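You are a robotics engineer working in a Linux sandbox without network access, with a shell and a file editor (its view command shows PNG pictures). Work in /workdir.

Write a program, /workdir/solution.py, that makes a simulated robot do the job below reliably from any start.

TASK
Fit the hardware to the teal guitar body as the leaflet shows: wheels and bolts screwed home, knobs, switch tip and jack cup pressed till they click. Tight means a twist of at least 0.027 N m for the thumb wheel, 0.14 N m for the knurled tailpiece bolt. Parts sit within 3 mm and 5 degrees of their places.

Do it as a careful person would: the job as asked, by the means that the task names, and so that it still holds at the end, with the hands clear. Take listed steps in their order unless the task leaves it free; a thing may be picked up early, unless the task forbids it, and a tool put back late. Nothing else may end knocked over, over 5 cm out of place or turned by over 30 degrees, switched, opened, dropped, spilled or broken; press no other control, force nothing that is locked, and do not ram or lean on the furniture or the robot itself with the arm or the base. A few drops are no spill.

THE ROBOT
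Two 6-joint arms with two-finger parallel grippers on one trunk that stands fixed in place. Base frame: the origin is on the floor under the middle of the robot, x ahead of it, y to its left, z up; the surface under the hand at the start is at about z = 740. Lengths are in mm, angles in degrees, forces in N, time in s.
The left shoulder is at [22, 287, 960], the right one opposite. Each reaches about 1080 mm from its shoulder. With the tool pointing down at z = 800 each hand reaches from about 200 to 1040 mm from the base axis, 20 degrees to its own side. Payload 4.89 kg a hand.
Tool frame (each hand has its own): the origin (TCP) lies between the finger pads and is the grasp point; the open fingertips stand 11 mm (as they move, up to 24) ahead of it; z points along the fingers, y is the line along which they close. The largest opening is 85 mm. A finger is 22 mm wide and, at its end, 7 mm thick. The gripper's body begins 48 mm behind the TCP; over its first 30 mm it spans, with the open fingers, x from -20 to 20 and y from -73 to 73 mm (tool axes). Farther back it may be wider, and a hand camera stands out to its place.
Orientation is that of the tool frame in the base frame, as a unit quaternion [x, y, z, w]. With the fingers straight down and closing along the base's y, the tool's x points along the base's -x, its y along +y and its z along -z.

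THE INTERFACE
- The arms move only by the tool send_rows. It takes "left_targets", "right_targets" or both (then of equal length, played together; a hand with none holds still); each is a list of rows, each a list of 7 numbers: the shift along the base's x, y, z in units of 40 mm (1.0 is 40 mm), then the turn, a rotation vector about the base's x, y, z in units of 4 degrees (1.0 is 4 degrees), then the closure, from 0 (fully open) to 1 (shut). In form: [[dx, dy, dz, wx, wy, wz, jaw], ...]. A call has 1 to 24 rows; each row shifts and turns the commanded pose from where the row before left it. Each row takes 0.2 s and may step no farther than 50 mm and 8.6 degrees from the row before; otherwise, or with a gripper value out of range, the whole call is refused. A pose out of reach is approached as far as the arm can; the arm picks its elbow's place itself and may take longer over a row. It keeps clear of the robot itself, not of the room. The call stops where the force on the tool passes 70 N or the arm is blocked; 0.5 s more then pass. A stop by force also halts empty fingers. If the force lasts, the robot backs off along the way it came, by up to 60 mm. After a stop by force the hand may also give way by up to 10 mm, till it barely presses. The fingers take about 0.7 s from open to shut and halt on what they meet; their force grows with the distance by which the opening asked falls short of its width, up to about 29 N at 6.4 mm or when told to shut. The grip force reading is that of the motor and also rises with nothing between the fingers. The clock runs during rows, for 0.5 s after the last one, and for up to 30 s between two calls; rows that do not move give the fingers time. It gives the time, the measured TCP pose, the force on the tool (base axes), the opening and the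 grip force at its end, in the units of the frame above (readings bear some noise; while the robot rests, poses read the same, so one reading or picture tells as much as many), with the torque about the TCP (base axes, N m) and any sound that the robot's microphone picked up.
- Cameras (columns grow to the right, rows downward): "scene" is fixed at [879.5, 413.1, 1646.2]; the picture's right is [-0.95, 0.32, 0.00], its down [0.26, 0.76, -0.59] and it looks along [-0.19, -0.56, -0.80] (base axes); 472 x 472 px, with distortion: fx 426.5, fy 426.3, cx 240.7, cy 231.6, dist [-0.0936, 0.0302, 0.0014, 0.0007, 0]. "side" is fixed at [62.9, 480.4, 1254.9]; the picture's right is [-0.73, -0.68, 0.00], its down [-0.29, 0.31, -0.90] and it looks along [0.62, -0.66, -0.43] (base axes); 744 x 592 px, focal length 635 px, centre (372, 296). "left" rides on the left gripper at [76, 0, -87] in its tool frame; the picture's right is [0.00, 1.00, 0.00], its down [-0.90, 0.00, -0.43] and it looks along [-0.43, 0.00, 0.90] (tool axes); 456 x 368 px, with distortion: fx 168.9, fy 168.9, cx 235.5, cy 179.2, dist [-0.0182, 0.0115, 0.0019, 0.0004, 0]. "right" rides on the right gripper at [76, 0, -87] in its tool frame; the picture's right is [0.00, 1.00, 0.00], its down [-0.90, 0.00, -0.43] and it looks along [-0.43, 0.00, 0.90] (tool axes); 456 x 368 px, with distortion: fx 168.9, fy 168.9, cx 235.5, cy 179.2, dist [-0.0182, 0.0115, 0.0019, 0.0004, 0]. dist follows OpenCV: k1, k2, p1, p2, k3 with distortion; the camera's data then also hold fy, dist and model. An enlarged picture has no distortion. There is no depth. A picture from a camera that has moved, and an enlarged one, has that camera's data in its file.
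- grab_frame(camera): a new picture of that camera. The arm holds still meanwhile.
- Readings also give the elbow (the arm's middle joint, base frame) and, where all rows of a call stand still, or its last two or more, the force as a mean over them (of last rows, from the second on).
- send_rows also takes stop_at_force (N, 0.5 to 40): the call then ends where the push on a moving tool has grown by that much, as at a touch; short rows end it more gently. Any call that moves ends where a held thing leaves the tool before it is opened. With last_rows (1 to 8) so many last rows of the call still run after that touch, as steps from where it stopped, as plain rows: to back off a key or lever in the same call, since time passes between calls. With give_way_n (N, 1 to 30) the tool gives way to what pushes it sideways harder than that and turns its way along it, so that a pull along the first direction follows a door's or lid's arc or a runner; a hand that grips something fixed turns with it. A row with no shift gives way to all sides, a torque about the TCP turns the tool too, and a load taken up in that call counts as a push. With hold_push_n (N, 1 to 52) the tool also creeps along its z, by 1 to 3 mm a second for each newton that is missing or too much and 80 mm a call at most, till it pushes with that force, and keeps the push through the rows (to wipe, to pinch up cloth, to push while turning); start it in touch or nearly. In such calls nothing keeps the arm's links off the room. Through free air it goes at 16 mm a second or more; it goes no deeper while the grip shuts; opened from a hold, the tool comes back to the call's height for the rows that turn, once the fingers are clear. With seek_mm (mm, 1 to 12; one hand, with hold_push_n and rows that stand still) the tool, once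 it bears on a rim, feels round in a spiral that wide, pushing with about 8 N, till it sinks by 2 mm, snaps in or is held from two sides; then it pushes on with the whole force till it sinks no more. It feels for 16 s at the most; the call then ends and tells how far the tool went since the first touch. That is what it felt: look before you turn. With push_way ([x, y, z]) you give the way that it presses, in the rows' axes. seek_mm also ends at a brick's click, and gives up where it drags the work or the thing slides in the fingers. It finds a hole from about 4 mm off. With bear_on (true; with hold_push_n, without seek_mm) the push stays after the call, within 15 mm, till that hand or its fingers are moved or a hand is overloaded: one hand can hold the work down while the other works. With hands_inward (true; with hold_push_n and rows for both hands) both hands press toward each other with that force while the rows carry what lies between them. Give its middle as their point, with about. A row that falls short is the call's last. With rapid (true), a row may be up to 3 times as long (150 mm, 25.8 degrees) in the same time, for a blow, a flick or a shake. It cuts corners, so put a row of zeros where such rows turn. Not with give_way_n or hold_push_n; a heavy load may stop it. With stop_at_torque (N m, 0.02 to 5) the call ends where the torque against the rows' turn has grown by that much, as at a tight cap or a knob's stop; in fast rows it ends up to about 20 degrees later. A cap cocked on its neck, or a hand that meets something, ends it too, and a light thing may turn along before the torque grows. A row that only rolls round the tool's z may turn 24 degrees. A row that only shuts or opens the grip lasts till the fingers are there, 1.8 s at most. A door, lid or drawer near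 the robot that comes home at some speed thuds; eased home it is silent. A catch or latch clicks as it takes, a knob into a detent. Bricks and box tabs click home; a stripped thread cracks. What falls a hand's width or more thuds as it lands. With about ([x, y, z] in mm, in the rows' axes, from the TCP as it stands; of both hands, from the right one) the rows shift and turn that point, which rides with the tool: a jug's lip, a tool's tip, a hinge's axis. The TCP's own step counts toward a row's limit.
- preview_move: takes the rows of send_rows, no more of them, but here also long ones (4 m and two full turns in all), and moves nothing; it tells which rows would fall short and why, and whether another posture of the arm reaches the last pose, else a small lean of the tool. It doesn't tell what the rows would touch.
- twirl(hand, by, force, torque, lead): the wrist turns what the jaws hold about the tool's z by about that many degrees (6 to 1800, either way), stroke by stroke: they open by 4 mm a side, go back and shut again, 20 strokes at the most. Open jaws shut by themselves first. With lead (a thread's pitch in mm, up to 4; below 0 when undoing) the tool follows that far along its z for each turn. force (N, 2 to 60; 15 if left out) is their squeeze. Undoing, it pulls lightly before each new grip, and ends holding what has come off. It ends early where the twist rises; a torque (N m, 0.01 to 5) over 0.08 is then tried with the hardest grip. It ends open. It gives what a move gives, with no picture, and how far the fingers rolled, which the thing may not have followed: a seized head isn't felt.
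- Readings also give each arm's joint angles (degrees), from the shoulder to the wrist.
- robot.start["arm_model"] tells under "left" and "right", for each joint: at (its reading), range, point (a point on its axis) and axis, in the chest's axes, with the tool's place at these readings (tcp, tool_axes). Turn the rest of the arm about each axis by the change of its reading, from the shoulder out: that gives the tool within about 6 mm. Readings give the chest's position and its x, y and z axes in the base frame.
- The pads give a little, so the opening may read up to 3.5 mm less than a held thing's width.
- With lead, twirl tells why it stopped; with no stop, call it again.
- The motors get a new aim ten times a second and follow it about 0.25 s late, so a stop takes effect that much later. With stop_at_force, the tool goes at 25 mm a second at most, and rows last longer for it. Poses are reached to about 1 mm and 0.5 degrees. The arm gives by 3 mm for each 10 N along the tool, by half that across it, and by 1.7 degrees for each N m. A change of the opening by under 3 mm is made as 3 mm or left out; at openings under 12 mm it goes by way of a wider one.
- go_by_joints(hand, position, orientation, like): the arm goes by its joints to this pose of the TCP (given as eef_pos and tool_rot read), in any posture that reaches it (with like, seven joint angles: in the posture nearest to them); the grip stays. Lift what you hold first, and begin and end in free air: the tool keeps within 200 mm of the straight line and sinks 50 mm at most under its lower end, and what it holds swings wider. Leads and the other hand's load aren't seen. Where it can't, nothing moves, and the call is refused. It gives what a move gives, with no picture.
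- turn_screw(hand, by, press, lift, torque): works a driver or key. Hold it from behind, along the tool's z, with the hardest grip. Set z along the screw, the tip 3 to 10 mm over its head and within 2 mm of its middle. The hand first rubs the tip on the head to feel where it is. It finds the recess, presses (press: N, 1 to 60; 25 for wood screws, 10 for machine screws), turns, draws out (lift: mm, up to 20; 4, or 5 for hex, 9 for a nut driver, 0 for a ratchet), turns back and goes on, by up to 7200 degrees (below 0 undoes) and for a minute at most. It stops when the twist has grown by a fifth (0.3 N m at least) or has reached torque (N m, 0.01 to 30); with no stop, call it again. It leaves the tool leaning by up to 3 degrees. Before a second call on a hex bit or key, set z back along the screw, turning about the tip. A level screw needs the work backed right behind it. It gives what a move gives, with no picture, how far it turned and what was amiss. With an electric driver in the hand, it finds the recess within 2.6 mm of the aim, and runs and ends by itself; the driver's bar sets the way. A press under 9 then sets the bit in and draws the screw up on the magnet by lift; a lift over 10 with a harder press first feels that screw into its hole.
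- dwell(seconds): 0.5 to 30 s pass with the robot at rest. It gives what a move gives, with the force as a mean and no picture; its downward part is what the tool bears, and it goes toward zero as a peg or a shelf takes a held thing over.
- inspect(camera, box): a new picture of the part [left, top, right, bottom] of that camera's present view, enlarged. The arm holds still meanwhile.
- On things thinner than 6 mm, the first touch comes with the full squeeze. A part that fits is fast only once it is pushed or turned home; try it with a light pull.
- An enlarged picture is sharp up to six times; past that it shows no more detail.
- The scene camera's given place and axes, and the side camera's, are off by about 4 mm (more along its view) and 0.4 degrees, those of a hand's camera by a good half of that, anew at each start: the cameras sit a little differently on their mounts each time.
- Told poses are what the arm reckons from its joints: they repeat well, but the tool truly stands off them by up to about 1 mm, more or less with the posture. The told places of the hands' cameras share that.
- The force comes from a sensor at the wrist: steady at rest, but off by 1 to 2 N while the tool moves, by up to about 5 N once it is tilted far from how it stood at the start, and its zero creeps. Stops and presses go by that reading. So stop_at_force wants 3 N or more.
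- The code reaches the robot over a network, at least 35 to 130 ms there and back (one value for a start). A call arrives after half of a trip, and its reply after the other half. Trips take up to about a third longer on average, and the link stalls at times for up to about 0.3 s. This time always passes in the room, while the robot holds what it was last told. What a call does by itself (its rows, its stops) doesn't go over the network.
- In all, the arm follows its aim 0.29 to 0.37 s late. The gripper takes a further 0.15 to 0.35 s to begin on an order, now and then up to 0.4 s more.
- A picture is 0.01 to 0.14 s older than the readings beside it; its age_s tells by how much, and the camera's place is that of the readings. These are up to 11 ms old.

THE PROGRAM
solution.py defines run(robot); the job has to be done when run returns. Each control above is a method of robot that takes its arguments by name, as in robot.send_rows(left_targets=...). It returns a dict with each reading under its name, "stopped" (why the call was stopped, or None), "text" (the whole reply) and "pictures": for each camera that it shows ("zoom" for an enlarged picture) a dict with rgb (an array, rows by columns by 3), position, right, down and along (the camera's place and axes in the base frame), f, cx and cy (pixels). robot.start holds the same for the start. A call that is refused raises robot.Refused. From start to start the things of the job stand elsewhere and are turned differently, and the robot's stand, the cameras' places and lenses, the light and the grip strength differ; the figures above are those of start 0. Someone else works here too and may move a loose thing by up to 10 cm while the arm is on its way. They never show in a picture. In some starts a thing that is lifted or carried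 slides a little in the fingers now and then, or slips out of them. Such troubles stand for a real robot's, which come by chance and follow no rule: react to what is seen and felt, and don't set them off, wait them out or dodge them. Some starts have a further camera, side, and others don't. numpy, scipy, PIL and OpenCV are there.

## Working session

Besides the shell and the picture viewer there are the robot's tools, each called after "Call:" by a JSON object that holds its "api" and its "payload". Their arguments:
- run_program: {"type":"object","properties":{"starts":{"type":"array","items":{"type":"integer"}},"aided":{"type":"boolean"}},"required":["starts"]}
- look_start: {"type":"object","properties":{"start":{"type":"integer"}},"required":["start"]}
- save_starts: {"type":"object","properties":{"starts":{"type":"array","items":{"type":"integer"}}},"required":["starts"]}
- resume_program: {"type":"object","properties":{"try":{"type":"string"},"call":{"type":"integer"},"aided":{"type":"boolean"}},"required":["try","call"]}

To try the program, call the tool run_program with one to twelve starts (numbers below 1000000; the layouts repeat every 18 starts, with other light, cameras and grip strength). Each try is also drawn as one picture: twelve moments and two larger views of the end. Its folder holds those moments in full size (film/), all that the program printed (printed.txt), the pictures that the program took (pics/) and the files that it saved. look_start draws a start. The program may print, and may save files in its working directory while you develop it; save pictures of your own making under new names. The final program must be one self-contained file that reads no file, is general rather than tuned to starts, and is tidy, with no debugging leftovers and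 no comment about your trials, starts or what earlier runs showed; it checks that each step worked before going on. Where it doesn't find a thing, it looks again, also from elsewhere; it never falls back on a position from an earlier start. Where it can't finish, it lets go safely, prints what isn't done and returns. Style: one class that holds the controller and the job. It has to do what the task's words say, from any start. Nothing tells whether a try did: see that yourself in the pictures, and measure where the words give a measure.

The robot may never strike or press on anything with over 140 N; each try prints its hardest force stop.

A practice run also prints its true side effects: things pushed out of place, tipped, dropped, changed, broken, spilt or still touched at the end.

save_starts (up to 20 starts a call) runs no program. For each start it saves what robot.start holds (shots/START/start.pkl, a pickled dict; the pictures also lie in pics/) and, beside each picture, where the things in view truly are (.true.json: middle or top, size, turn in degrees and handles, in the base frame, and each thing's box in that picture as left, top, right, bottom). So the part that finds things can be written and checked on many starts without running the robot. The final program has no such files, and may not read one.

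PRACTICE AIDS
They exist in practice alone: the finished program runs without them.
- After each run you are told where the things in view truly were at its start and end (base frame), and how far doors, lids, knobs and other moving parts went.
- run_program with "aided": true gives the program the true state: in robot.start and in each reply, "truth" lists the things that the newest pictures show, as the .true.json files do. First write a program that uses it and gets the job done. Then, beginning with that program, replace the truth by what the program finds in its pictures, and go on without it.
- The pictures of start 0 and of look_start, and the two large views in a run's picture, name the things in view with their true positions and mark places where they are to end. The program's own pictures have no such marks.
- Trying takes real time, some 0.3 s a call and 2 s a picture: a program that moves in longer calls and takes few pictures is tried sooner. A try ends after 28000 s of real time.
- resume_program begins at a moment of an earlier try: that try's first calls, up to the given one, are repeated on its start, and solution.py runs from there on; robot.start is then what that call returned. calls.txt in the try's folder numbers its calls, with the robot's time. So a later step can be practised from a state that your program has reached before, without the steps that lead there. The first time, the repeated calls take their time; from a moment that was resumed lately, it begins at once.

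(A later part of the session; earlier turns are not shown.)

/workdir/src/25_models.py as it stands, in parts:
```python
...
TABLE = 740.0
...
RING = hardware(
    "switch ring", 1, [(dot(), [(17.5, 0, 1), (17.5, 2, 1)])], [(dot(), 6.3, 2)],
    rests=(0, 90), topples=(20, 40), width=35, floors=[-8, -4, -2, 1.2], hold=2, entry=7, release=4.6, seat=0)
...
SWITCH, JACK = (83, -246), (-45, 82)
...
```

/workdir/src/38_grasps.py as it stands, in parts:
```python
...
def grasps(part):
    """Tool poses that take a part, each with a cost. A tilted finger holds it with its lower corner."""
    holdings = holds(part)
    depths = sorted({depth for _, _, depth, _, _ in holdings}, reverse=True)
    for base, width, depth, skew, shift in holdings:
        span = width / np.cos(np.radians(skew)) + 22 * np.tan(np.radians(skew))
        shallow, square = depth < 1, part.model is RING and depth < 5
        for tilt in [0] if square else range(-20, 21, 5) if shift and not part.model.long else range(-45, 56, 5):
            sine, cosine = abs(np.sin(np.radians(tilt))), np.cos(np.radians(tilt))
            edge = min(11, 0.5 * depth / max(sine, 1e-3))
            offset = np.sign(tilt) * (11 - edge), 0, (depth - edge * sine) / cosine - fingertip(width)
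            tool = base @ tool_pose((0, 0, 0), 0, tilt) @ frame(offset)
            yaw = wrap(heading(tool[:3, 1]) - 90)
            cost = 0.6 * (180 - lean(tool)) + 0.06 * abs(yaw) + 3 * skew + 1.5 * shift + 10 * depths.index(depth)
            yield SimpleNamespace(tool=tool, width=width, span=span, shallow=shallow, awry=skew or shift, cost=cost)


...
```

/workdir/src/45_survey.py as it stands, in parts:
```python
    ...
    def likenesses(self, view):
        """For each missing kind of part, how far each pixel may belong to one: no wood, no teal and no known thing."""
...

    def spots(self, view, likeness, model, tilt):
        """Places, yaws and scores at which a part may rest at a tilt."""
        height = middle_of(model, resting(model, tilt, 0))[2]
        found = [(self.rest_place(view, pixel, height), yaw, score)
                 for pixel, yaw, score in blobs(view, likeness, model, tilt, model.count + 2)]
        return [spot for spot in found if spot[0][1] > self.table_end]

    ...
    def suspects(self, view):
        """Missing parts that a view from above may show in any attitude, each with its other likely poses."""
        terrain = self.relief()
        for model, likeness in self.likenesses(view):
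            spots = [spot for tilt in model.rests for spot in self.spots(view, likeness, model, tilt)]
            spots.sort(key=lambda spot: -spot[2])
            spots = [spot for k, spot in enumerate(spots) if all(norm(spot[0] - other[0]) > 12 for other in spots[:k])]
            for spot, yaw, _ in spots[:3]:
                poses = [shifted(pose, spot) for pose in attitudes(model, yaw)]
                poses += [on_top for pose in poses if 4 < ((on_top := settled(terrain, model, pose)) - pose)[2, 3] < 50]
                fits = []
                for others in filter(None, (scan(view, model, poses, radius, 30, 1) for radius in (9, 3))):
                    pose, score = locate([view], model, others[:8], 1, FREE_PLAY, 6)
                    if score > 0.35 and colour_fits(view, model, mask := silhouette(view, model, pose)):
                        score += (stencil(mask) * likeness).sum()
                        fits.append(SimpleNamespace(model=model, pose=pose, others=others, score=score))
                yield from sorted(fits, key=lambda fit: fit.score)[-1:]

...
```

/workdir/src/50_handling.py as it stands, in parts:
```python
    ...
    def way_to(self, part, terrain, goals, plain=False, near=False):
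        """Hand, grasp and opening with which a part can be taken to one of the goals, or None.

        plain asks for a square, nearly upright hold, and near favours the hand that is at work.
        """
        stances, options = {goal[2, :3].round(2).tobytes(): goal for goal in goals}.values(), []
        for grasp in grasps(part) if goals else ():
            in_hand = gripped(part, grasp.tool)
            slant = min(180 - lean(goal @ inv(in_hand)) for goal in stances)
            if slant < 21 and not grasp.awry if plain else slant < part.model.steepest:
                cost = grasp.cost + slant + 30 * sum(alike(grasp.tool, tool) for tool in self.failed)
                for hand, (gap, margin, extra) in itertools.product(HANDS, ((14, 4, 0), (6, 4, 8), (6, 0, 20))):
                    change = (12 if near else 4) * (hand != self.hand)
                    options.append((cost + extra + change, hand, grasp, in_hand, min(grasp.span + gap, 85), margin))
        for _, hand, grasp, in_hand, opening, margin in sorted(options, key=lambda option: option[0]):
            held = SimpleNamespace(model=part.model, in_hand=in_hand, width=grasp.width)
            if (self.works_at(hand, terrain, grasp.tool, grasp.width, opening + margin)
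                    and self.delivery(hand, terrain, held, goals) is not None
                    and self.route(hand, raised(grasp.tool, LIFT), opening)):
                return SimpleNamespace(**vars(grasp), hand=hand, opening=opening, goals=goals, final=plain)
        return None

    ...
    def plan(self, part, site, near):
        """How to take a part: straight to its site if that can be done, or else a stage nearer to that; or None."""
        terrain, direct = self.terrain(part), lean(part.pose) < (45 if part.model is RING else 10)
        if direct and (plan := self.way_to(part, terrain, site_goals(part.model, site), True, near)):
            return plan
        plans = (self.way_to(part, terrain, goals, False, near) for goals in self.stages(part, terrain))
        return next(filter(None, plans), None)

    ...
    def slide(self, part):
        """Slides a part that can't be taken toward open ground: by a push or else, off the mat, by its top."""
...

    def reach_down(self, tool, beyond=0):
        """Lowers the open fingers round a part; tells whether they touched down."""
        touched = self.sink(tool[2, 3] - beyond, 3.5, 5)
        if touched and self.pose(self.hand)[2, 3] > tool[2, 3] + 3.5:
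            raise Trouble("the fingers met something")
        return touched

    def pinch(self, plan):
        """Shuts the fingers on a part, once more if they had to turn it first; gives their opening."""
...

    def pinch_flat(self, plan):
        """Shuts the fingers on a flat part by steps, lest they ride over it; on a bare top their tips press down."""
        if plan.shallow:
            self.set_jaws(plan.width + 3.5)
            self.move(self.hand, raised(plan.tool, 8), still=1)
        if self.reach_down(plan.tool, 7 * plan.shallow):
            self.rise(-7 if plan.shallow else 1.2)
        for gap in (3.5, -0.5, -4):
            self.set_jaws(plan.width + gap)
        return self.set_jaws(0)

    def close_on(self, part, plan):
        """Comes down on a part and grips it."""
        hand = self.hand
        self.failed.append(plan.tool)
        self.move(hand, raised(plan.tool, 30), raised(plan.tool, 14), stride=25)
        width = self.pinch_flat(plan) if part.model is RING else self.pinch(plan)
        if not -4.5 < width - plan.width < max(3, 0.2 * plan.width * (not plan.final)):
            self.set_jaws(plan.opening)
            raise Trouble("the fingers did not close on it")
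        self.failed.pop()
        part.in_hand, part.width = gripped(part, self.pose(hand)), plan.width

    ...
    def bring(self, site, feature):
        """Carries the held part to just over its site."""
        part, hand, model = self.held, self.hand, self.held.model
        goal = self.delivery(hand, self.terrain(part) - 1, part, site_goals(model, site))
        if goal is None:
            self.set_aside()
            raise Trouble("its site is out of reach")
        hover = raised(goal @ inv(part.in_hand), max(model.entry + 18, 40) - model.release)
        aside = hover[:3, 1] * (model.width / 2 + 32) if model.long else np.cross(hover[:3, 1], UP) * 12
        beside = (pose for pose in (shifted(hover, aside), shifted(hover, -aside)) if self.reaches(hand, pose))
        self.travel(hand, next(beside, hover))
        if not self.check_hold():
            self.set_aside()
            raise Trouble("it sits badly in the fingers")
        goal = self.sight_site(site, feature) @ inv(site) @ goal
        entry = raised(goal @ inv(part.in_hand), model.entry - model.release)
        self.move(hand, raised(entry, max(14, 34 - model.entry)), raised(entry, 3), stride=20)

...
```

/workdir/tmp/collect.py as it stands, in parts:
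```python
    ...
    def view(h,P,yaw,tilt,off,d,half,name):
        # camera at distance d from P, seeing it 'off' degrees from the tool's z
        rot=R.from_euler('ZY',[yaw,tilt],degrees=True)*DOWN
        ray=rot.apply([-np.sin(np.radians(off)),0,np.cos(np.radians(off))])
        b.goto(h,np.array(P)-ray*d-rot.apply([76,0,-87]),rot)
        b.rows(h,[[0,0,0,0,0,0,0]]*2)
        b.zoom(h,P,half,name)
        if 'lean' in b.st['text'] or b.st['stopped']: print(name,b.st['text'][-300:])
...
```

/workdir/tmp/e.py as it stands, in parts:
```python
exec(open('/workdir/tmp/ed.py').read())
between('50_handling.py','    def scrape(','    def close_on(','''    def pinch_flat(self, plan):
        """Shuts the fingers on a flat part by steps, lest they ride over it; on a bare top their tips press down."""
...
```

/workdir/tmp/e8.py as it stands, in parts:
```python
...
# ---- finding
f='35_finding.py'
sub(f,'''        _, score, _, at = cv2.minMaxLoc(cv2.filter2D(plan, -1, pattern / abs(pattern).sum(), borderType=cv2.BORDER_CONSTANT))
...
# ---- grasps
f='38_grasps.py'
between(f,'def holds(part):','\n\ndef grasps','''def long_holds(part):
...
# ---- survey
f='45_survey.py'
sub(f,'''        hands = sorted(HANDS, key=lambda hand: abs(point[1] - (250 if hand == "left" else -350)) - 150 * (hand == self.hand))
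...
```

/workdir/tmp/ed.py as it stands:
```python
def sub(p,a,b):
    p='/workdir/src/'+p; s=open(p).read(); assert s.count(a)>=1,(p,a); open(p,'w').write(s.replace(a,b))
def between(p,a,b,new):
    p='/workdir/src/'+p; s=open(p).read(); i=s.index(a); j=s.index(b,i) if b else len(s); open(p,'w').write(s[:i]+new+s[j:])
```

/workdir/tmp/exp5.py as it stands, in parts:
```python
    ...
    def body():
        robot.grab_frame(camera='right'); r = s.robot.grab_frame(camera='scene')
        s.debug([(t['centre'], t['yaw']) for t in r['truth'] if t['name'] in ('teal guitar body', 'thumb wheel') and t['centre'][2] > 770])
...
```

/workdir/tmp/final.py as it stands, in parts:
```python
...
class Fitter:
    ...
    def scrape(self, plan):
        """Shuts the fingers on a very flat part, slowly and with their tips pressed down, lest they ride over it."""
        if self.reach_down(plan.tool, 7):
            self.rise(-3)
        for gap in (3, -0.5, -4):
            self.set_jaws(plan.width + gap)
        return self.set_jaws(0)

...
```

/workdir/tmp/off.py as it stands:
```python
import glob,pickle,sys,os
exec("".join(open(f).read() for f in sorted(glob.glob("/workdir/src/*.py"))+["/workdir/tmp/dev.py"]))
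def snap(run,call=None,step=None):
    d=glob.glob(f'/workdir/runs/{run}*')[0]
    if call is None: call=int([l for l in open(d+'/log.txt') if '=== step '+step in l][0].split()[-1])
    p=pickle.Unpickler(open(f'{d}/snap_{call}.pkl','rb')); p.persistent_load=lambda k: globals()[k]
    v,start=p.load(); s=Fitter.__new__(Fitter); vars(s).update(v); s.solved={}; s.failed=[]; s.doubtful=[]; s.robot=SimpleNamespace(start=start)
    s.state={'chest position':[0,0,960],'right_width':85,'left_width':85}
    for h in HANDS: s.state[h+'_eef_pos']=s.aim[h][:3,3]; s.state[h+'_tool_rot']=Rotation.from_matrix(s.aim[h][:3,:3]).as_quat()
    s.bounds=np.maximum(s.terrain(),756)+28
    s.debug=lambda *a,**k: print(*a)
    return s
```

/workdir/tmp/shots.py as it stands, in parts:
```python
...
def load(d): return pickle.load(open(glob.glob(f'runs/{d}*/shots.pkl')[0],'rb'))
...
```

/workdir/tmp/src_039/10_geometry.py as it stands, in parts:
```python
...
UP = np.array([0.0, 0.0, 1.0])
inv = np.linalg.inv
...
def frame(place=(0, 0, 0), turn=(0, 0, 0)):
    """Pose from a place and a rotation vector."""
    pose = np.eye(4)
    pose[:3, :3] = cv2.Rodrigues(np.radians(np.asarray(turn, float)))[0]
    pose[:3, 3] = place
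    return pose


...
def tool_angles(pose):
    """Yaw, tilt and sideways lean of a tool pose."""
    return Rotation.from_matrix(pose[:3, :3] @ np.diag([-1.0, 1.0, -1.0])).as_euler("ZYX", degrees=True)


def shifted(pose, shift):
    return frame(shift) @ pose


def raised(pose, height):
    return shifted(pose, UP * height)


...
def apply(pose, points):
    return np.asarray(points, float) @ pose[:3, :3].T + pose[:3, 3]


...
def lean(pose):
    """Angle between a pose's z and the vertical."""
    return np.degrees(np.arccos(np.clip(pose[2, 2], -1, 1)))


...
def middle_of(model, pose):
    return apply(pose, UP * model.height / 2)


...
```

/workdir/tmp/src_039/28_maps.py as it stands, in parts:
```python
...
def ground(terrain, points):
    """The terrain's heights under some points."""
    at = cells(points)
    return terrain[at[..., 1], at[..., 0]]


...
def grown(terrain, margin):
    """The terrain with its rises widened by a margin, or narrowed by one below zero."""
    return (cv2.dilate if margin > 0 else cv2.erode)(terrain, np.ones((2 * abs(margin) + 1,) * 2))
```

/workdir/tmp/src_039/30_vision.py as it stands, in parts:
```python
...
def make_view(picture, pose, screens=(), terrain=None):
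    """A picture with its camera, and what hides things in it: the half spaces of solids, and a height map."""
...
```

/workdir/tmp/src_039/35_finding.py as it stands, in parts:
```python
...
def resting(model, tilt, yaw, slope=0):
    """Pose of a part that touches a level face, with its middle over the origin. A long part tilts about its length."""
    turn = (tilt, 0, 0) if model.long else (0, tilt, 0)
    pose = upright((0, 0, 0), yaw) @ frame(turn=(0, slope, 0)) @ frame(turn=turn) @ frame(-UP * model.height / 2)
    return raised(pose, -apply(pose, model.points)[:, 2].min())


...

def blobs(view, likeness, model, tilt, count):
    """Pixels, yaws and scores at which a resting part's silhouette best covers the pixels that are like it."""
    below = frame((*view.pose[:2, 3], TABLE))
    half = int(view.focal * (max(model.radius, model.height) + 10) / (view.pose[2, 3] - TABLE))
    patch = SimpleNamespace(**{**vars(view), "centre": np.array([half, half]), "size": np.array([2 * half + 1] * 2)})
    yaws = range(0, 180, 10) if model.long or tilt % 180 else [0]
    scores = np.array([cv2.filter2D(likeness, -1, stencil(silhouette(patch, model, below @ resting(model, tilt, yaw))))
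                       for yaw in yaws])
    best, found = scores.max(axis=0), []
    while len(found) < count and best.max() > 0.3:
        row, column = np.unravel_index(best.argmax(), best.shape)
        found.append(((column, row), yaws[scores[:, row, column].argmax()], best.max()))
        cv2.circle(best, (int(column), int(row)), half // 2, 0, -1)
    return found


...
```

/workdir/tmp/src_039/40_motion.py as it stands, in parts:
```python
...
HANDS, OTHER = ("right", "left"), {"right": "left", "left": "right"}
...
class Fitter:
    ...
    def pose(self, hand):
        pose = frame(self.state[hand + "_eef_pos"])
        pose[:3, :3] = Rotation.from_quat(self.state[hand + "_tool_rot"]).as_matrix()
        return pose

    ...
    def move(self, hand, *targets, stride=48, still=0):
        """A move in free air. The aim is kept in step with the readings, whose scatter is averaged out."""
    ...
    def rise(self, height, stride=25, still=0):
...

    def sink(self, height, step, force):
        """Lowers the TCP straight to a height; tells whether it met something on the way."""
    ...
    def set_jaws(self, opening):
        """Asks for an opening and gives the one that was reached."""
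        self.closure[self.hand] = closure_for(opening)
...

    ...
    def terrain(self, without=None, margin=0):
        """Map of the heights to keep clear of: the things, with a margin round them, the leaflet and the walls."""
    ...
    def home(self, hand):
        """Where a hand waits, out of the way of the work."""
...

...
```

```bash
cd /workdir && cat > tmp/t20.py <<'E'
exec(open('/workdir/tmp/off.py').read())
def view_of(e): return make_view(dict(rgb=e['rgb'],f=e['focal'],cx=e['centre'][0],cy=e['centre'][1]),e['pose'],e['screens'])
ims=[]
for run,call,ks in (('040_start300',414,(85,86)),('040_start315',516,(107,159)),('040_start308',651,(138,145)),('040_start302',441,(91,94))):
    s=snap(run,call); s.hand='right'; S=pickle.load(open(f'runs/{run}/shots.pkl','rb'))
    s.fitted=[(at,m if at[2]>-39 else m) for at,m in s.fitted]
    for k in ks:
        v=view_of(S[k]); L=[l for m,l in s.likenesses(v) if m is RING][0]
        print(run,k,[m.name for m,l in s.likenesses(v)])
        for tilt in RING.rests: print('  ',tilt,[(sp[0].round().tolist(),round(float(sp[2]),2)) for sp in s.spots(v,L,RING,tilt)])
        ims.append(cv2.resize(np.dstack([L*255]*3).astype(np.uint8),None,fx=.5,fy=.5))
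cv2.imwrite('tmp/a.png',np.vstack([np.hstack(ims[:4]),np.hstack(ims[4:])]))
E
python tmp/t20.py
```

```text
040_start300 85 ['thumb wheel', 'bridge', 'tailpiece bolt', 'orange knob', 'black knob', 'switch ring']
   0 [([663.0, -230.0, 785.0], 0.47), ([673.0, -166.0, 785.0], 0.43), ([594.0, -197.0, 785.0], 0.4)]
   90 [([620.0, -245.0, 785.0], 0.96), ([606.0, -245.0, 785.0], 0.95), ([594.0, -245.0, 785.0], 0.71)]
040_start300 86 ['thumb wheel', 'bridge', 'tailpiece bolt', 'orange knob', 'black knob', 'switch ring']
   0 [([686.0, -392.0, 785.0], 0.36), ([722.0, -185.0, 785.0], 0.35)]
   90 [([583.0, -447.0, 769.0], 0.71), ([583.0, -435.0, 769.0], 0.61), ([583.0, -423.0, 769.0], 0.53)]
040_start315 107 ['thumb wheel', 'bridge', 'tailpiece bolt', 'orange knob', 'black knob', 'switch ring']
   0 [([781.0, -164.0, 785.0], 0.57), ([836.0, -292.0, 785.0], 0.44), ([825.0, -235.0, 785.0], 0.37)]
   90 [([788.0, -366.0, 769.0], 0.71), ([804.0, -308.0, 785.0], 0.7), ([733.0, -399.0, 769.0], 0.68)]
040_start315 159 ['thumb wheel', 'bridge', 'tailpiece bolt', 'orange knob', 'black knob', 'switch ring']
   0 [([533.0, -410.0, 740.0], 0.51), ([771.0, -96.0, 785.0], 0.43), ([744.0, -259.0, 785.0], 0.42)]
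   90 [([786.0, -362.0, 769.0], 0.67), ([785.0, -395.0, 769.0], 0.65), ([786.0, -379.0, 769.0], 0.63)]
040_start308 138 ['thumb wheel', 'bridge', 'tailpiece bolt', 'orange knob', 'black knob', 'switch ring']
   0 [([913.0, 40.0, 743.0], 0.58), ([817.0, -103.0, 785.0], 0.54), ([613.0, 46.0, 743.0], 0.51)]
   90 [([752.0, 45.0, 785.0], 0.67), ([764.0, 45.0, 785.0], 0.62), ([657.0, 29.0, 785.0], 0.57)]
040_start308 145 ['thumb wheel', 'bridge', 'tailpiece bolt', 'orange knob', 'black knob', 'switch ring']
   0 [([924.0, 29.0, 743.0], 0.41), ([915.0, -233.0, 743.0], 0.4), ([819.0, -107.0, 785.0], 0.4)]
   90 [([758.0, -91.0, 785.0], 0.78), ([770.0, -91.0, 785.0], 0.64), ([747.0, -92.0, 785.0], 0.62)]
040_start302 91 ['thumb wheel', 'bridge', 'tailpiece bolt', 'orange knob', 'black knob', 'switch ring']
   0 [([823.0, -184.0, 785.0], 0.48), ([779.0, -95.0, 785.0], 0.46), ([791.0, -96.0, 785.0], 0.42)]
   90 [([747.0, -91.0, 785.0], 0.58), ([758.0, -64.0, 785.0], 0.56), ([774.0, -90.0, 785.0], 0.51)]
040_start302 94 ['thumb wheel', 'bridge', 'tailpiece bolt', 'orange knob', 'black knob', 'switch ring']
   0 [([823.0, -185.0, 785.0], 0.45), ([823.0, -78.0, 785.0], 0.41), ([776.0, -48.0, 785.0], 0.41)]
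   90 [([763.0, -91.0, 785.0], 0.71), ([776.0, -91.0, 785.0], 0.57), ([775.0, -64.0, 785.0], 0.56)]
```

View /workdir/tmp/a.png

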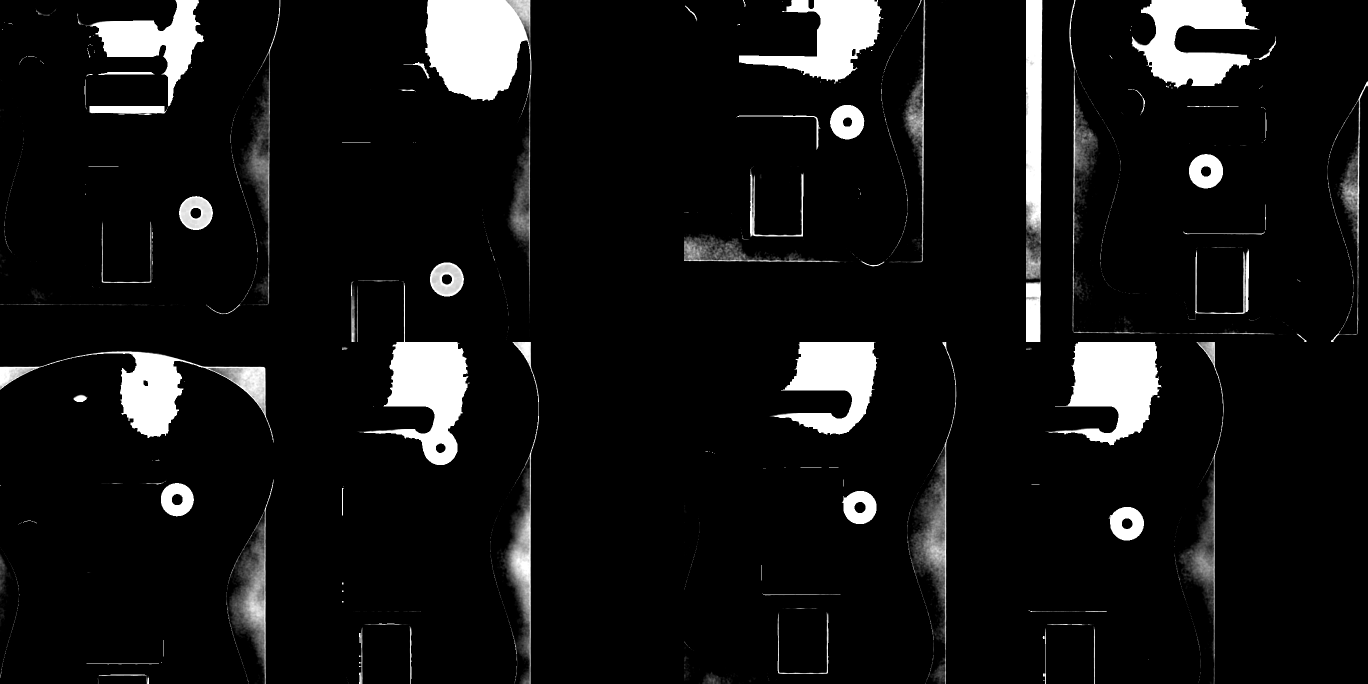

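```bash
cd /workdir && cat tmp/ed.py && cp -r src tmp/src_043 && python - <<'E'
exec(open('tmp/ed.py').read())
sub('35_finding', '''def blobs(view, likeness, model, tilt, count):
    """Pixels, yaws and scores at which a resting part's silhouette best covers the pixels that are like it."""
    below = frame((*view.pose[:2, 3], TABLE))
    half = int(view.focal * (max(model.radius, model.height) + 10) / (view.pose[2, 3] - TABLE))
''', '''def blobs(view, likeness, model, tilt, level):
    """Pixels, yaws and scores at which a part that rests at a level best covers the pixels that are like it."""
    below = frame((*view.pose[:2, 3], level))
    half = int(view.focal * (max(model.radius, model.height) + 10) / (view.pose[2, 3] - level))
''')
sub('35_finding', 'while len(found) < count and', 'while len(found) < model.count + 2 and')
sub('45_survey', '''    def spots(self, view, likeness, model, tilt):
''', '''    def spots(self, view, likeness, model, tilt, level=TABLE):
''')
sub('45_survey', 'blobs(view, likeness, model, tilt, model.count + 2)]', 'blobs(view, likeness, model, tilt, level)]')
sub('45_survey', '''            spots = [spot for tilt in model.rests for spot in self.spots(view, likeness, model, tilt)]
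            spots.sort(key=lambda spot: -spot[2])
''', '''            spots = [(spot, yaw, score - 0.2 * (model is RING and tilt > 0))
                     for tilt, level in itertools.product(model.rests, (TABLE, self.body[2, 3]))
                     for spot, yaw, score in self.spots(view, likeness, model, tilt, level)]
            spots.sort(key=lambda spot: -spot[2])
''')
sub('45_survey', 'in spots[:3]:', 'in spots[:4]:')
sub('38_grasps', '''        shallow, square = depth < 1, part.model is RING and depth < 5
        for tilt in [0] if square else range(-20, 21, 5) if shift and not part.model.long else range(-45, 56, 5):
''', '''        shallow, tilts = depth < 1, range(-20, 21, 5) if shift and not part.model.long else range(-45, 56, 5)
        if part.model is RING and depth < 5:
            tilts = (-45, -30, 30, 45) if shallow else [0]
        for tilt in tilts:
''')
sub('50_handling', '''            if slant < 21 and not grasp.awry if plain else slant < part.model.steepest:
''', '''            if slant < (21 if plain and not grasp.shallow else part.model.steepest) and not (plain and grasp.awry):
''')
between('50_handling', '    def pinch_flat(self, plan):', '    def close_on(', '''    def pinch_flat(self, plan):
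        """Shuts the fingers on a flat part by steps, lest they ride over it."""
        if self.reach_down(plan.tool):
            self.rise(1.2)
        for gap in (3.5, -0.5, -4):
            self.set_jaws(plan.width + gap)
        return self.set_jaws(0)

    def nip(self, plan):
        """Takes a flat part off a bare top: the fingers' corners bear on the top and grip only lightly."""
        self.set_jaws(plan.width + 3.5)
        self.move(self.hand, raised(plan.tool, 6), still=1)
        self.sink(plan.tool[2, 3] - 7, 2, 3)
        self.rise(-3, still=0)
        return self.set_jaws(plan.width - 1.2)

''')
sub('50_handling', 'self.rise(-3, still=0)', 'self.rise(-3)')
sub('50_handling', '''    def reach_down(self, tool, beyond=0):
        """Lowers the open fingers round a part; tells whether they touched down."""
        touched = self.sink(tool[2, 3] - beyond, 3.5, 5)
''', '''    def reach_down(self, tool):
        """Lowers the open fingers round a part; tells whether they touched down."""
        touched = self.sink(tool[2, 3], 3.5, 5)
''')
sub('50_handling', '''        width = self.pinch_flat(plan) if part.model is RING else self.pinch(plan)
''', '''        width = (self.nip if plan.shallow else self.pinch_flat if part.model is RING else self.pinch)(plan)
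''')
sub('50_handling', '''        aside = hover[:3, 1] * (model.width / 2 + 32) if model.long else np.cross(hover[:3, 1], UP) * 12
''', '''        aside = np.cross(hover[:3, 1], UP) * np.interp(180 - lean(hover), (20, 30), (12, 35))
        if model.long:
            aside = hover[:3, 1] * (model.width / 2 + 32)
''')
E
grep -n "def sub" -A12 tmp/ed.py | head -5; sed -n '/def pinch_flat/,/def take/p' src/50_handling.py
```

```text
def sub(p,a,b):
    p='/workdir/src/'+p; s=open(p).read(); assert s.count(a)>=1,(p,a); open(p,'w').write(s.replace(a,b))
def between(p,a,b,new):
    p='/workdir/src/'+p; s=open(p).read(); i=s.index(a); j=s.index(b,i) if b else len(s); open(p,'w').write(s[:i]+new+s[j:])
1:def sub(p,a,b):
2-    p='/workdir/src/'+p; s=open(p).read(); assert s.count(a)>=1,(p,a); open(p,'w').write(s.replace(a,b))
3-def between(p,a,b,new):
4-    p='/workdir/src/'+p; s=open(p).read(); i=s.index(a); j=s.index(b,i) if b else len(s); open(p,'w').write(s[:i]+new+s[j:])
    def pinch_flat(self, plan):
        """Shuts the fingers on a flat part by steps, lest they ride over it; on a bare top their tips press down."""
        if plan.shallow:
            self.set_jaws(plan.width + 3.5)
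            self.move(self.hand, raised(plan.tool, 8), still=1)
        if self.reach_down(plan.tool, 7 * plan.shallow):
            self.rise(-7 if plan.shallow else 1.2)
        for gap in (3.5, -0.5, -4):
            self.set_jaws(plan.width + gap)
        return self.set_jaws(0)

    def close_on(self, part, plan):
        """Comes down on a part and grips it."""
        hand = self.hand
        self.failed.append(plan.tool)
        self.move(hand, raised(plan.tool, 30), raised(plan.tool, 14), stride=25)
        width = self.pinch_flat(plan) if part.model is RING else self.pinch(plan)
        if not -4.5 < width - plan.width < max(3, 0.2 * plan.width * (not plan.final)):
            self.set_jaws(plan.opening)
            raise Trouble("the fingers did not close on it")
        self.failed.pop()
        part.in_hand, part.width = gripped(part, self.pose(hand)), plan.width

    def take(self, part, site):Traceback (most recent call last):
  File "<stdin>", line 2, in <module>
  File "<string>", line 2, in sub
FileNotFoundError: [Errno 2] No such file or directory: '/workdir/src/35_finding'
```

```bash
cd /workdir && sed -i "s|p='/workdir/src/'+p;|p='/workdir/src/'+p.removesuffix('.py')+'.py';|" tmp/ed.py && python - <<'E'
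exec(open('tmp/ed.py').read())
sub('35_finding', '''def blobs(view, likeness, model, tilt, count):
    """Pixels, yaws and scores at which a resting part's silhouette best covers the pixels that are like it."""
    below = frame((*view.pose[:2, 3], TABLE))
    half = int(view.focal * (max(model.radius, model.height) + 10) / (view.pose[2, 3] - TABLE))
''', '''def blobs(view, likeness, model, tilt, level):
    """Pixels, yaws and scores at which a part that rests at a level best covers the pixels that are like it."""
    below = frame((*view.pose[:2, 3], level))
    half = int(view.focal * (max(model.radius, model.height) + 10) / (view.pose[2, 3] - level))
''')
sub('35_finding', 'while len(found) < count and', 'while len(found) < model.count + 2 and')
sub('45_survey', '''    def spots(self, view, likeness, model, tilt):
''', '''    def spots(self, view, likeness, model, tilt, level=TABLE):
''')
sub('45_survey', 'blobs(view, likeness, model, tilt, model.count + 2)]', 'blobs(view, likeness, model, tilt, level)]')
sub('45_survey', '''            spots = [spot for tilt in model.rests for spot in self.spots(view, likeness, model, tilt)]
            spots.sort(key=lambda spot: -spot[2])
''', '''            spots = [(spot, yaw, score - 0.2 * (model is RING and tilt > 0))
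                     for tilt, level in itertools.product(model.rests, (TABLE, self.body[2, 3]))
                     for spot, yaw, score in self.spots(view, likeness, model, tilt, level)]
            spots.sort(key=lambda spot: -spot[2])
''')
sub('45_survey', 'in spots[:3]:', 'in spots[:4]:')
sub('38_grasps', '''        shallow, square = depth < 1, part.model is RING and depth < 5
        for tilt in [0] if square else range(-20, 21, 5) if shift and not part.model.long else range(-45, 56, 5):
''', '''        shallow, tilts = depth < 1, range(-20, 21, 5) if shift and not part.model.long else range(-45, 56, 5)
        if part.model is RING and depth < 5:
            tilts = (-45, -30, 30, 45) if shallow else [0]
        for tilt in tilts:
''')
sub('50_handling', '''            if slant < 21 and not grasp.awry if plain else slant < part.model.steepest:
''', '''            if slant < (21 if plain and not grasp.shallow else part.model.steepest) and not (plain and grasp.awry):
''')
between('50_handling', '    def pinch_flat(self, plan):', '    def close_on(', '''    def pinch_flat(self, plan):
        """Shuts the fingers on a flat part by steps, lest they ride over it."""
        if self.reach_down(plan.tool):
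            self.rise(1.2)
        for gap in (3.5, -0.5, -4):
            self.set_jaws(plan.width + gap)
        return self.set_jaws(0)

    def nip(self, plan):
        """Takes a flat part off a bare top: the fingers' corners bear on the top and grip only lightly."""
        self.set_jaws(plan.width + 3.5)
        self.move(self.hand, raised(plan.tool, 6), still=1)
        self.sink(plan.tool[2, 3] - 7, 2, 3)
        self.rise(-3)
        return self.set_jaws(plan.width - 1.2)

''')
sub('50_handling', '''    def reach_down(self, tool, beyond=0):
        """Lowers the open fingers round a part; tells whether they touched down."""
        touched = self.sink(tool[2, 3] - beyond, 3.5, 5)
''', '''    def reach_down(self, tool):
        """Lowers the open fingers round a part; tells whether they touched down."""
        touched = self.sink(tool[2, 3], 3.5, 5)
''')
sub('50_handling', '''        width = self.pinch_flat(plan) if part.model is RING else self.pinch(plan)
''', '''        width = (self.nip if plan.shallow else self.pinch_flat if part.model is RING else self.pinch)(plan)
''')
sub('50_handling', '''        aside = hover[:3, 1] * (model.width / 2 + 32) if model.long else np.cross(hover[:3, 1], UP) * 12
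''', '''        aside = np.cross(hover[:3, 1], UP) * np.interp(180 - lean(hover), (20, 30), (12, 35))
        if model.long:
            aside = hover[:3, 1] * (model.width / 2 + 32)
''')
E
cat > tmp/t20.py <<'E'
exec(open('/workdir/tmp/off.py').read())
import time
def view_of(e): return make_view(dict(rgb=e['rgb'],f=e['focal'],cx=e['centre'][0],cy=e['centre'][1]),e['pose'],e['screens'])
for run,call,ks in (('040_start300',414,(85,86)),('040_start315',516,(107,159)),('040_start308',651,(138,145)),('040_start302',441,(91,94))):
    s=snap(run,call); s.hand='right'; S=pickle.load(open(f'runs/{run}/shots.pkl','rb'))
    s.missing=lambda m: m is RING
    for k in ks:
        t=time.time(); print(run,k,[(middle_of(p.model,p.pose).round().tolist(),round(lean(p.pose)),round(float(p.score),2)) for p in s.suspects(view_of(S[k]))],round(time.time()-t,1))
E
python tmp/t20.py; cat tmp/t19.py
```

```text
040_start300 85 [([684.0, -389.0, 786.0], 1, 1.8), ([608.0, -247.0, 802.0], 75, 0.36), ([597.0, -250.0, 812.0], 75, 0.48)] 3.9
040_start300 86 [([684.0, -389.0, 786.0], 1, 1.77), ([587.0, -439.0, 786.0], 72, 0.88), ([587.0, -427.0, 786.0], 72, 0.92)] 3.4
040_start315 107 [([835.0, -294.0, 789.0], 16, 1.87), ([788.0, -165.0, 802.0], 74, -0.18), ([787.0, -370.0, 803.0], 92, 1.25), ([804.0, -311.0, 803.0], 91, 1.0)] 3.7
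040_start315 159 [([741.0, -261.0, 790.0], 16, 1.88), ([780.0, -363.0, 802.0], 75, 1.18), ([738.0, -141.0, 802.0], 73, 0.74)] 3.2
040_start308 138 [([817.0, -104.0, 789.0], 17, 1.84), ([903.0, 48.0, 759.0], 67, 1.17), ([611.0, 46.0, 759.0], 64, 0.94), ([743.0, 44.0, 801.0], 65, 0.93)] 2.9
040_start308 145 [([817.0, -105.0, 787.0], 1, 1.61), ([764.0, -84.0, 802.0], 75, 0.68), ([923.0, 23.0, 760.0], 71, 0.43), ([921.0, -239.0, 759.0], 70, 1.1)] 3.1
040_start302 91 [([821.0, -185.0, 790.0], 16, 1.82), ([775.0, -90.0, 802.0], 74, 0.83), ([751.0, -90.0, 802.0], 75, 1.01), ([749.0, -68.0, 810.0], 71, 0.63)] 3.7
040_start302 94 [([821.0, -185.0, 791.0], 12, 1.84), ([763.0, -91.0, 802.0], 76, 1.02)] 3.3
exec(open('/workdir/tmp/off.py').read())
import time
from multiprocessing import Pool
def fall(m,g):
    L=lean(g); r=0 if L<60 else [t for t in m.rests if t%180][0] if L<130 else 180
    return shifted(resting(m,r,heading(g[:3,2]) if r%180 else 0),(*middle_of(m,g)[:2],785))
def job(a):
    run,name,m,tilt,seed=a; m=globals()[m]; rng=np.random.default_rng(seed)
    s=snap(run,step=name); s.hand='right'
    for h in HANDS: s.aim[h]=s.home(h)
    site=s.body@frame((*[at for mm,at,_ in STEPS if mm is m][0],0))
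    part=[p for p in s.loose if p.model is m][0]; ter=s.terrain(part)
    while True:
        at=apply(s.body,(rng.uniform(-190,190),rng.uniform(-330,330),0))
        P=shifted(resting(m,tilt,rng.uniform(0,360)),(*at[:2],0)); g=ground(ter,apply(P,m.points))
        if g.max()-g.min()<0.5 and g.max()<786: break
    part.pose=raised(P,g.max()); out=f'{run[-3:]} {m.name[:14]:14} {(inv(s.body)@part.pose)[:3,3].round()} {tilt}'; t=time.time()
    for k in range(6):
        pl=s.plan(part,site,False)
        if pl is None: out+=' NONE'; break
        ih=gripped(part,pl.tool); g=s.delivery(pl.hand,s.terrain(part),SimpleNamespace(model=m,in_hand=ih,width=pl.width),pl.goals)
        if pl.final: out+=' ok'; break
        out+=f' >{lean(g):.0f}({tool_angles(pl.tool)[1]:.0f},{tool_angles(g@inv(ih))[1]:.0f})'
        part.pose=fall(m,g) if play(m,g)==FREE_PLAY else raised(g,785-apply(g,m.points)[:,2].min())
    else: out+=' LOOP'
    return out+f' {time.time()-t:.0f}s'
if __name__=='__main__':
    runs=['033_start234','033_start244','033_start251','032_start231','033_start236']; jobs=[]
    kinds=[k for k in [('thumb wheel','WHEEL',(90,)),('tailpiece bolt','BOLT',(75,180)),('black knob','BLACK_KNOB',(94,180)),('switch ring','RING',(0,90)),('switch tip','TIP',(84,)),('jack cup','CUP',(72,180))] if len(sys.argv)<3 or k[1] in sys.argv[2:]]
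    for name,m,tilts in kinds:
        for tilt in tilts:
            for k in range(int(sys.argv[1])): jobs.append((runs[k%5],name,m,tilt,len(jobs)))
    for r in Pool(2).imap(job,jobs): print(r,flush=True)
```

```bash
cd /workdir && python tmp/t19.py 15 RING 2>&1 | tail -32; cat build.sh; cat tmp/main_dev.py
```

```text
234 switch ring    [-184.  207.  -45.] 0 ok 0s
244 switch ring    [  4. 297. -45.] 0 ok 1s
251 switch ring    [ -91. -133.    0.] 0 ok 0s
231 switch ring    [-26.  57.   0.] 0 ok 0s
236 switch ring    [ 115. -215.    0.] 0 ok 0s
234 switch ring    [116. 203. -29.] 0 ok 0s
244 switch ring    [-48. 322. -45.] 0 ok 1s
251 switch ring    [-188.  212.  -45.] 0 ok 0s
231 switch ring    [-66. 322. -45.] 0 ok 0s
236 switch ring    [ 141. -141.  -42.] 0 NONE 14s
234 switch ring    [-137.  268.  -45.] 0 ok 0s
244 switch ring    [  62. -148.    0.] 0 ok 0s
251 switch ring    [-95. 295. -45.] 0 ok 0s
231 switch ring    [139. 234. -29.] 0 ok 0s
236 switch ring    [  97. -221.    0.] 0 ok 0s
234 switch ring    [  84. -102.   17.] 90 >40(-20,30) ok 5s
244 switch ring    [-59.  80.  17.] 90 >40(20,-30) ok 4s
251 switch ring    [ 132. -223.   17.] 90 >40(-20,30) ok 4s
231 switch ring    [-38. 143. -28.] 90 >40(-15,35) ok 6s
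236 switch ring    [-30. 280. -28.] 90 >40(-20,30) ok 2s
234 switch ring    [-84. -26.  17.] 90 >90(-0,-0) >40(20,-30) ok 15s
244 switch ring    [107.  71.  17.] 90 >40(-20,30) ok 6s
251 switch ring    [ -52. -199.   17.] 90 >40(20,-30) ok 7s
231 switch ring    [73. 93. 17.] 90 >40(20,-30) ok 7s
236 switch ring    [-64. -62.  17.] 90 >90(-0,0) >40(-20,30) ok 16s
234 switch ring    [186. 189. -28.] 90 >40(-5,-55) ok 1s
244 switch ring    [  52. -218.   17.] 90 NONE 13s
251 switch ring    [  74. -124.   17.] 90 >40(20,-30) ok 7s
231 switch ring    [134. 255. -12.] 90 >40(20,-30) ok 7s
236 switch ring    [-170.    4.  -28.] 90 >40(-20,30) ok 1s
#!/bin/bash
# usage: [DROP="{'all': .5}"] [SEED=0] build.sh [snapshot]
(cat src/*.py tmp/dev.py; echo "DROP = ${DROP:-dict()}; SEED = ${SEED:-0}; STOP = ${STOP:-99}; TUMBLE = ${TUMBLE:-0}; SKIP = ${SKIP:-()}; MAXCALLS = ${MAXCALLS:-1400}; MAXTIME = ${MAXTIME:-99999}; MAXTROUBLE = ${MAXTROUBLE:-6}"; if [ -n "$1" ]; then echo "RESUME = '$1'"; else echo "RESUME = None"; fi; cat tmp/main_dev.py) > solution.py && python -c "import solution"


def run(robot):
    s = Dev(robot, RESUME)
    try:
        s.run()
    except KeyboardInterrupt:
        print('stop after', len(s.fitted))
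    except Exception as e:
        import traceback
        print('CRASH', repr(e)[:100]); traceback.print_exc(file=s.robot.f)
    s.robot.f.flush(); s.dump()
```

```bash
cd /workdir && python - <<'E'
exec(open('tmp/ed.py').read())
sub('38_grasps', "tilts = (-45, -30, 30, 45) if shallow else [0]", "tilts = range(-45, 46, 15) if shallow else [0]")
sub('38_grasps', """            yield SimpleNamespace(tool=tool, width=width, span=span, shallow""", """            cost += 4 * max(30 - abs(tilt), 0) * shallow
            yield SimpleNamespace(tool=tool, width=width, span=span, shallow""")
E
cat > tmp/t21.py <<'E'
exec(open('/workdir/tmp/off.py').read())
import time
from multiprocessing import Pool
def job(a):
    run,seed=a; m=RING; rng=np.random.default_rng(seed)
    s=snap(run,step='switch ring'); s.hand='right'
    for h in HANDS: s.aim[h]=s.home(h)
    site=s.body@frame((*SWITCH,0)); part=[p for p in s.loose if p.model is m][0]; ter=s.terrain(part)
    while True:
        at=apply(s.body,(rng.uniform(-190,190),rng.uniform(-330,230),0))
        P=shifted(resting(m,0,0),(*at[:2],0)); pts=apply(P,m.points); g=ground(ter,pts); g2=ground(grown(ter,6),pts)
        if g.max()-g.min()<0.5 and g.max()<786 and g2.max()>g.max()+5: break
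    part.pose=raised(P,g.max()); out=f'{run[-3:]} {(inv(s.body)@part.pose)[:3,3].round()}'; t=time.time()
    pl=s.plan(part,site,False)
    if pl is None:
        def stop(*a,**k): raise KeyboardInterrupt
        s.travel=stop; s.debug=lambda *a,**k:None
        try: s.slide(part)
        except KeyboardInterrupt: out+=' slide'
        except Trouble: out+=' NONE'
    else: out+=f' {pl.final} {tool_angles(pl.tool).round()}'
    return out+f' {time.time()-t:.0f}s'
if __name__=='__main__':
    runs=['033_start234','033_start244','033_start251','032_start231','033_start236']
    for r in Pool(2).imap(job,[(runs[k%5],k) for k in range(30)]): print(r,flush=True)
E
python tmp/t21.py
```

```text
234 [-76. -93.   0.] True [  0. -30.   0.] 0s
244 [-72. -93.   0.] True [  0. -30.   0.] 0s
251 [149. 104. -42.] True [45. 30.  0.] 1s
231 [  -8. -241.  -16.] slide 14s
236 [-122.   11.    0.] True [-60.  15.   0.] 1s
234 [ 136. -141.  -42.] NONE 14s
244 [-147.  102.  -42.] True [-45. -30.   0.] 0s
251 [-76. 159. -45.] True [45. 30.  0.] 0s
231 [ 141. -111.  -42.] NONE 15s
236 [185. 222. -45.] False [  0. -30.   0.] 4s
234 [   5. -254.  -16.] True [  0. -30.   0.] 0s
244 [  62. -176.    0.] True [  0. -30.   0.] 0s
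251 [  65. -266.    0.] True [ 0. 30.  0.] 0s
231 [139. 149. -45.] True [-75. -30.   0.] 0s
236 [  62. -173.    0.] True [  0. -30.   0.] 0s
234 [ -59. -305.  -42.] True [60. 15.  0.] 1s
244 [-137. -115.  -42.] NONE 15s
251 [-48.  32.   0.] True [ 60. -30.   0.] 0s
231 [  -9. -261.  -16.] True [  0. -30.   0.] 0s
236 [-72. 183. -45.] True [-15.  30.  -0.] 0s
234 [ -75. -289.  -42.] NONE 15s
244 [ 50. 219. -29.] True [-45. -30.   0.] 1s
251 [ -51. -218.    0.] True [ 0. 30.  0.] 0s
231 [-141. -266.  -42.] True [ 30. -30.   0.] 0s
236 [ -64. -103.    0.] True [  0. -30.   0.] 0s
234 [-144. -204.  -42.] slide 15s
244 [ 70. -58.   0.] True [  0. -30.   0.] 0s
251 [-79. 198. -45.] True [  0. -30.   0.] 0s
231 [-134. -137.  -42.] NONE 15s
236 [  50. -226.    0.] True [  0. -30.   0.] 0s
```

```bash
cd /workdir && DROP="{'pickup': 0, 'tailpiece': 0, 'all': 1}" TUMBLE=.25 SEED=3 SKIP="(2,3,4,6,7,8,9,10,11)" MAXCALLS=900 MAXTROUBLE=9 ./build.sh
```

```text
(no output)
```

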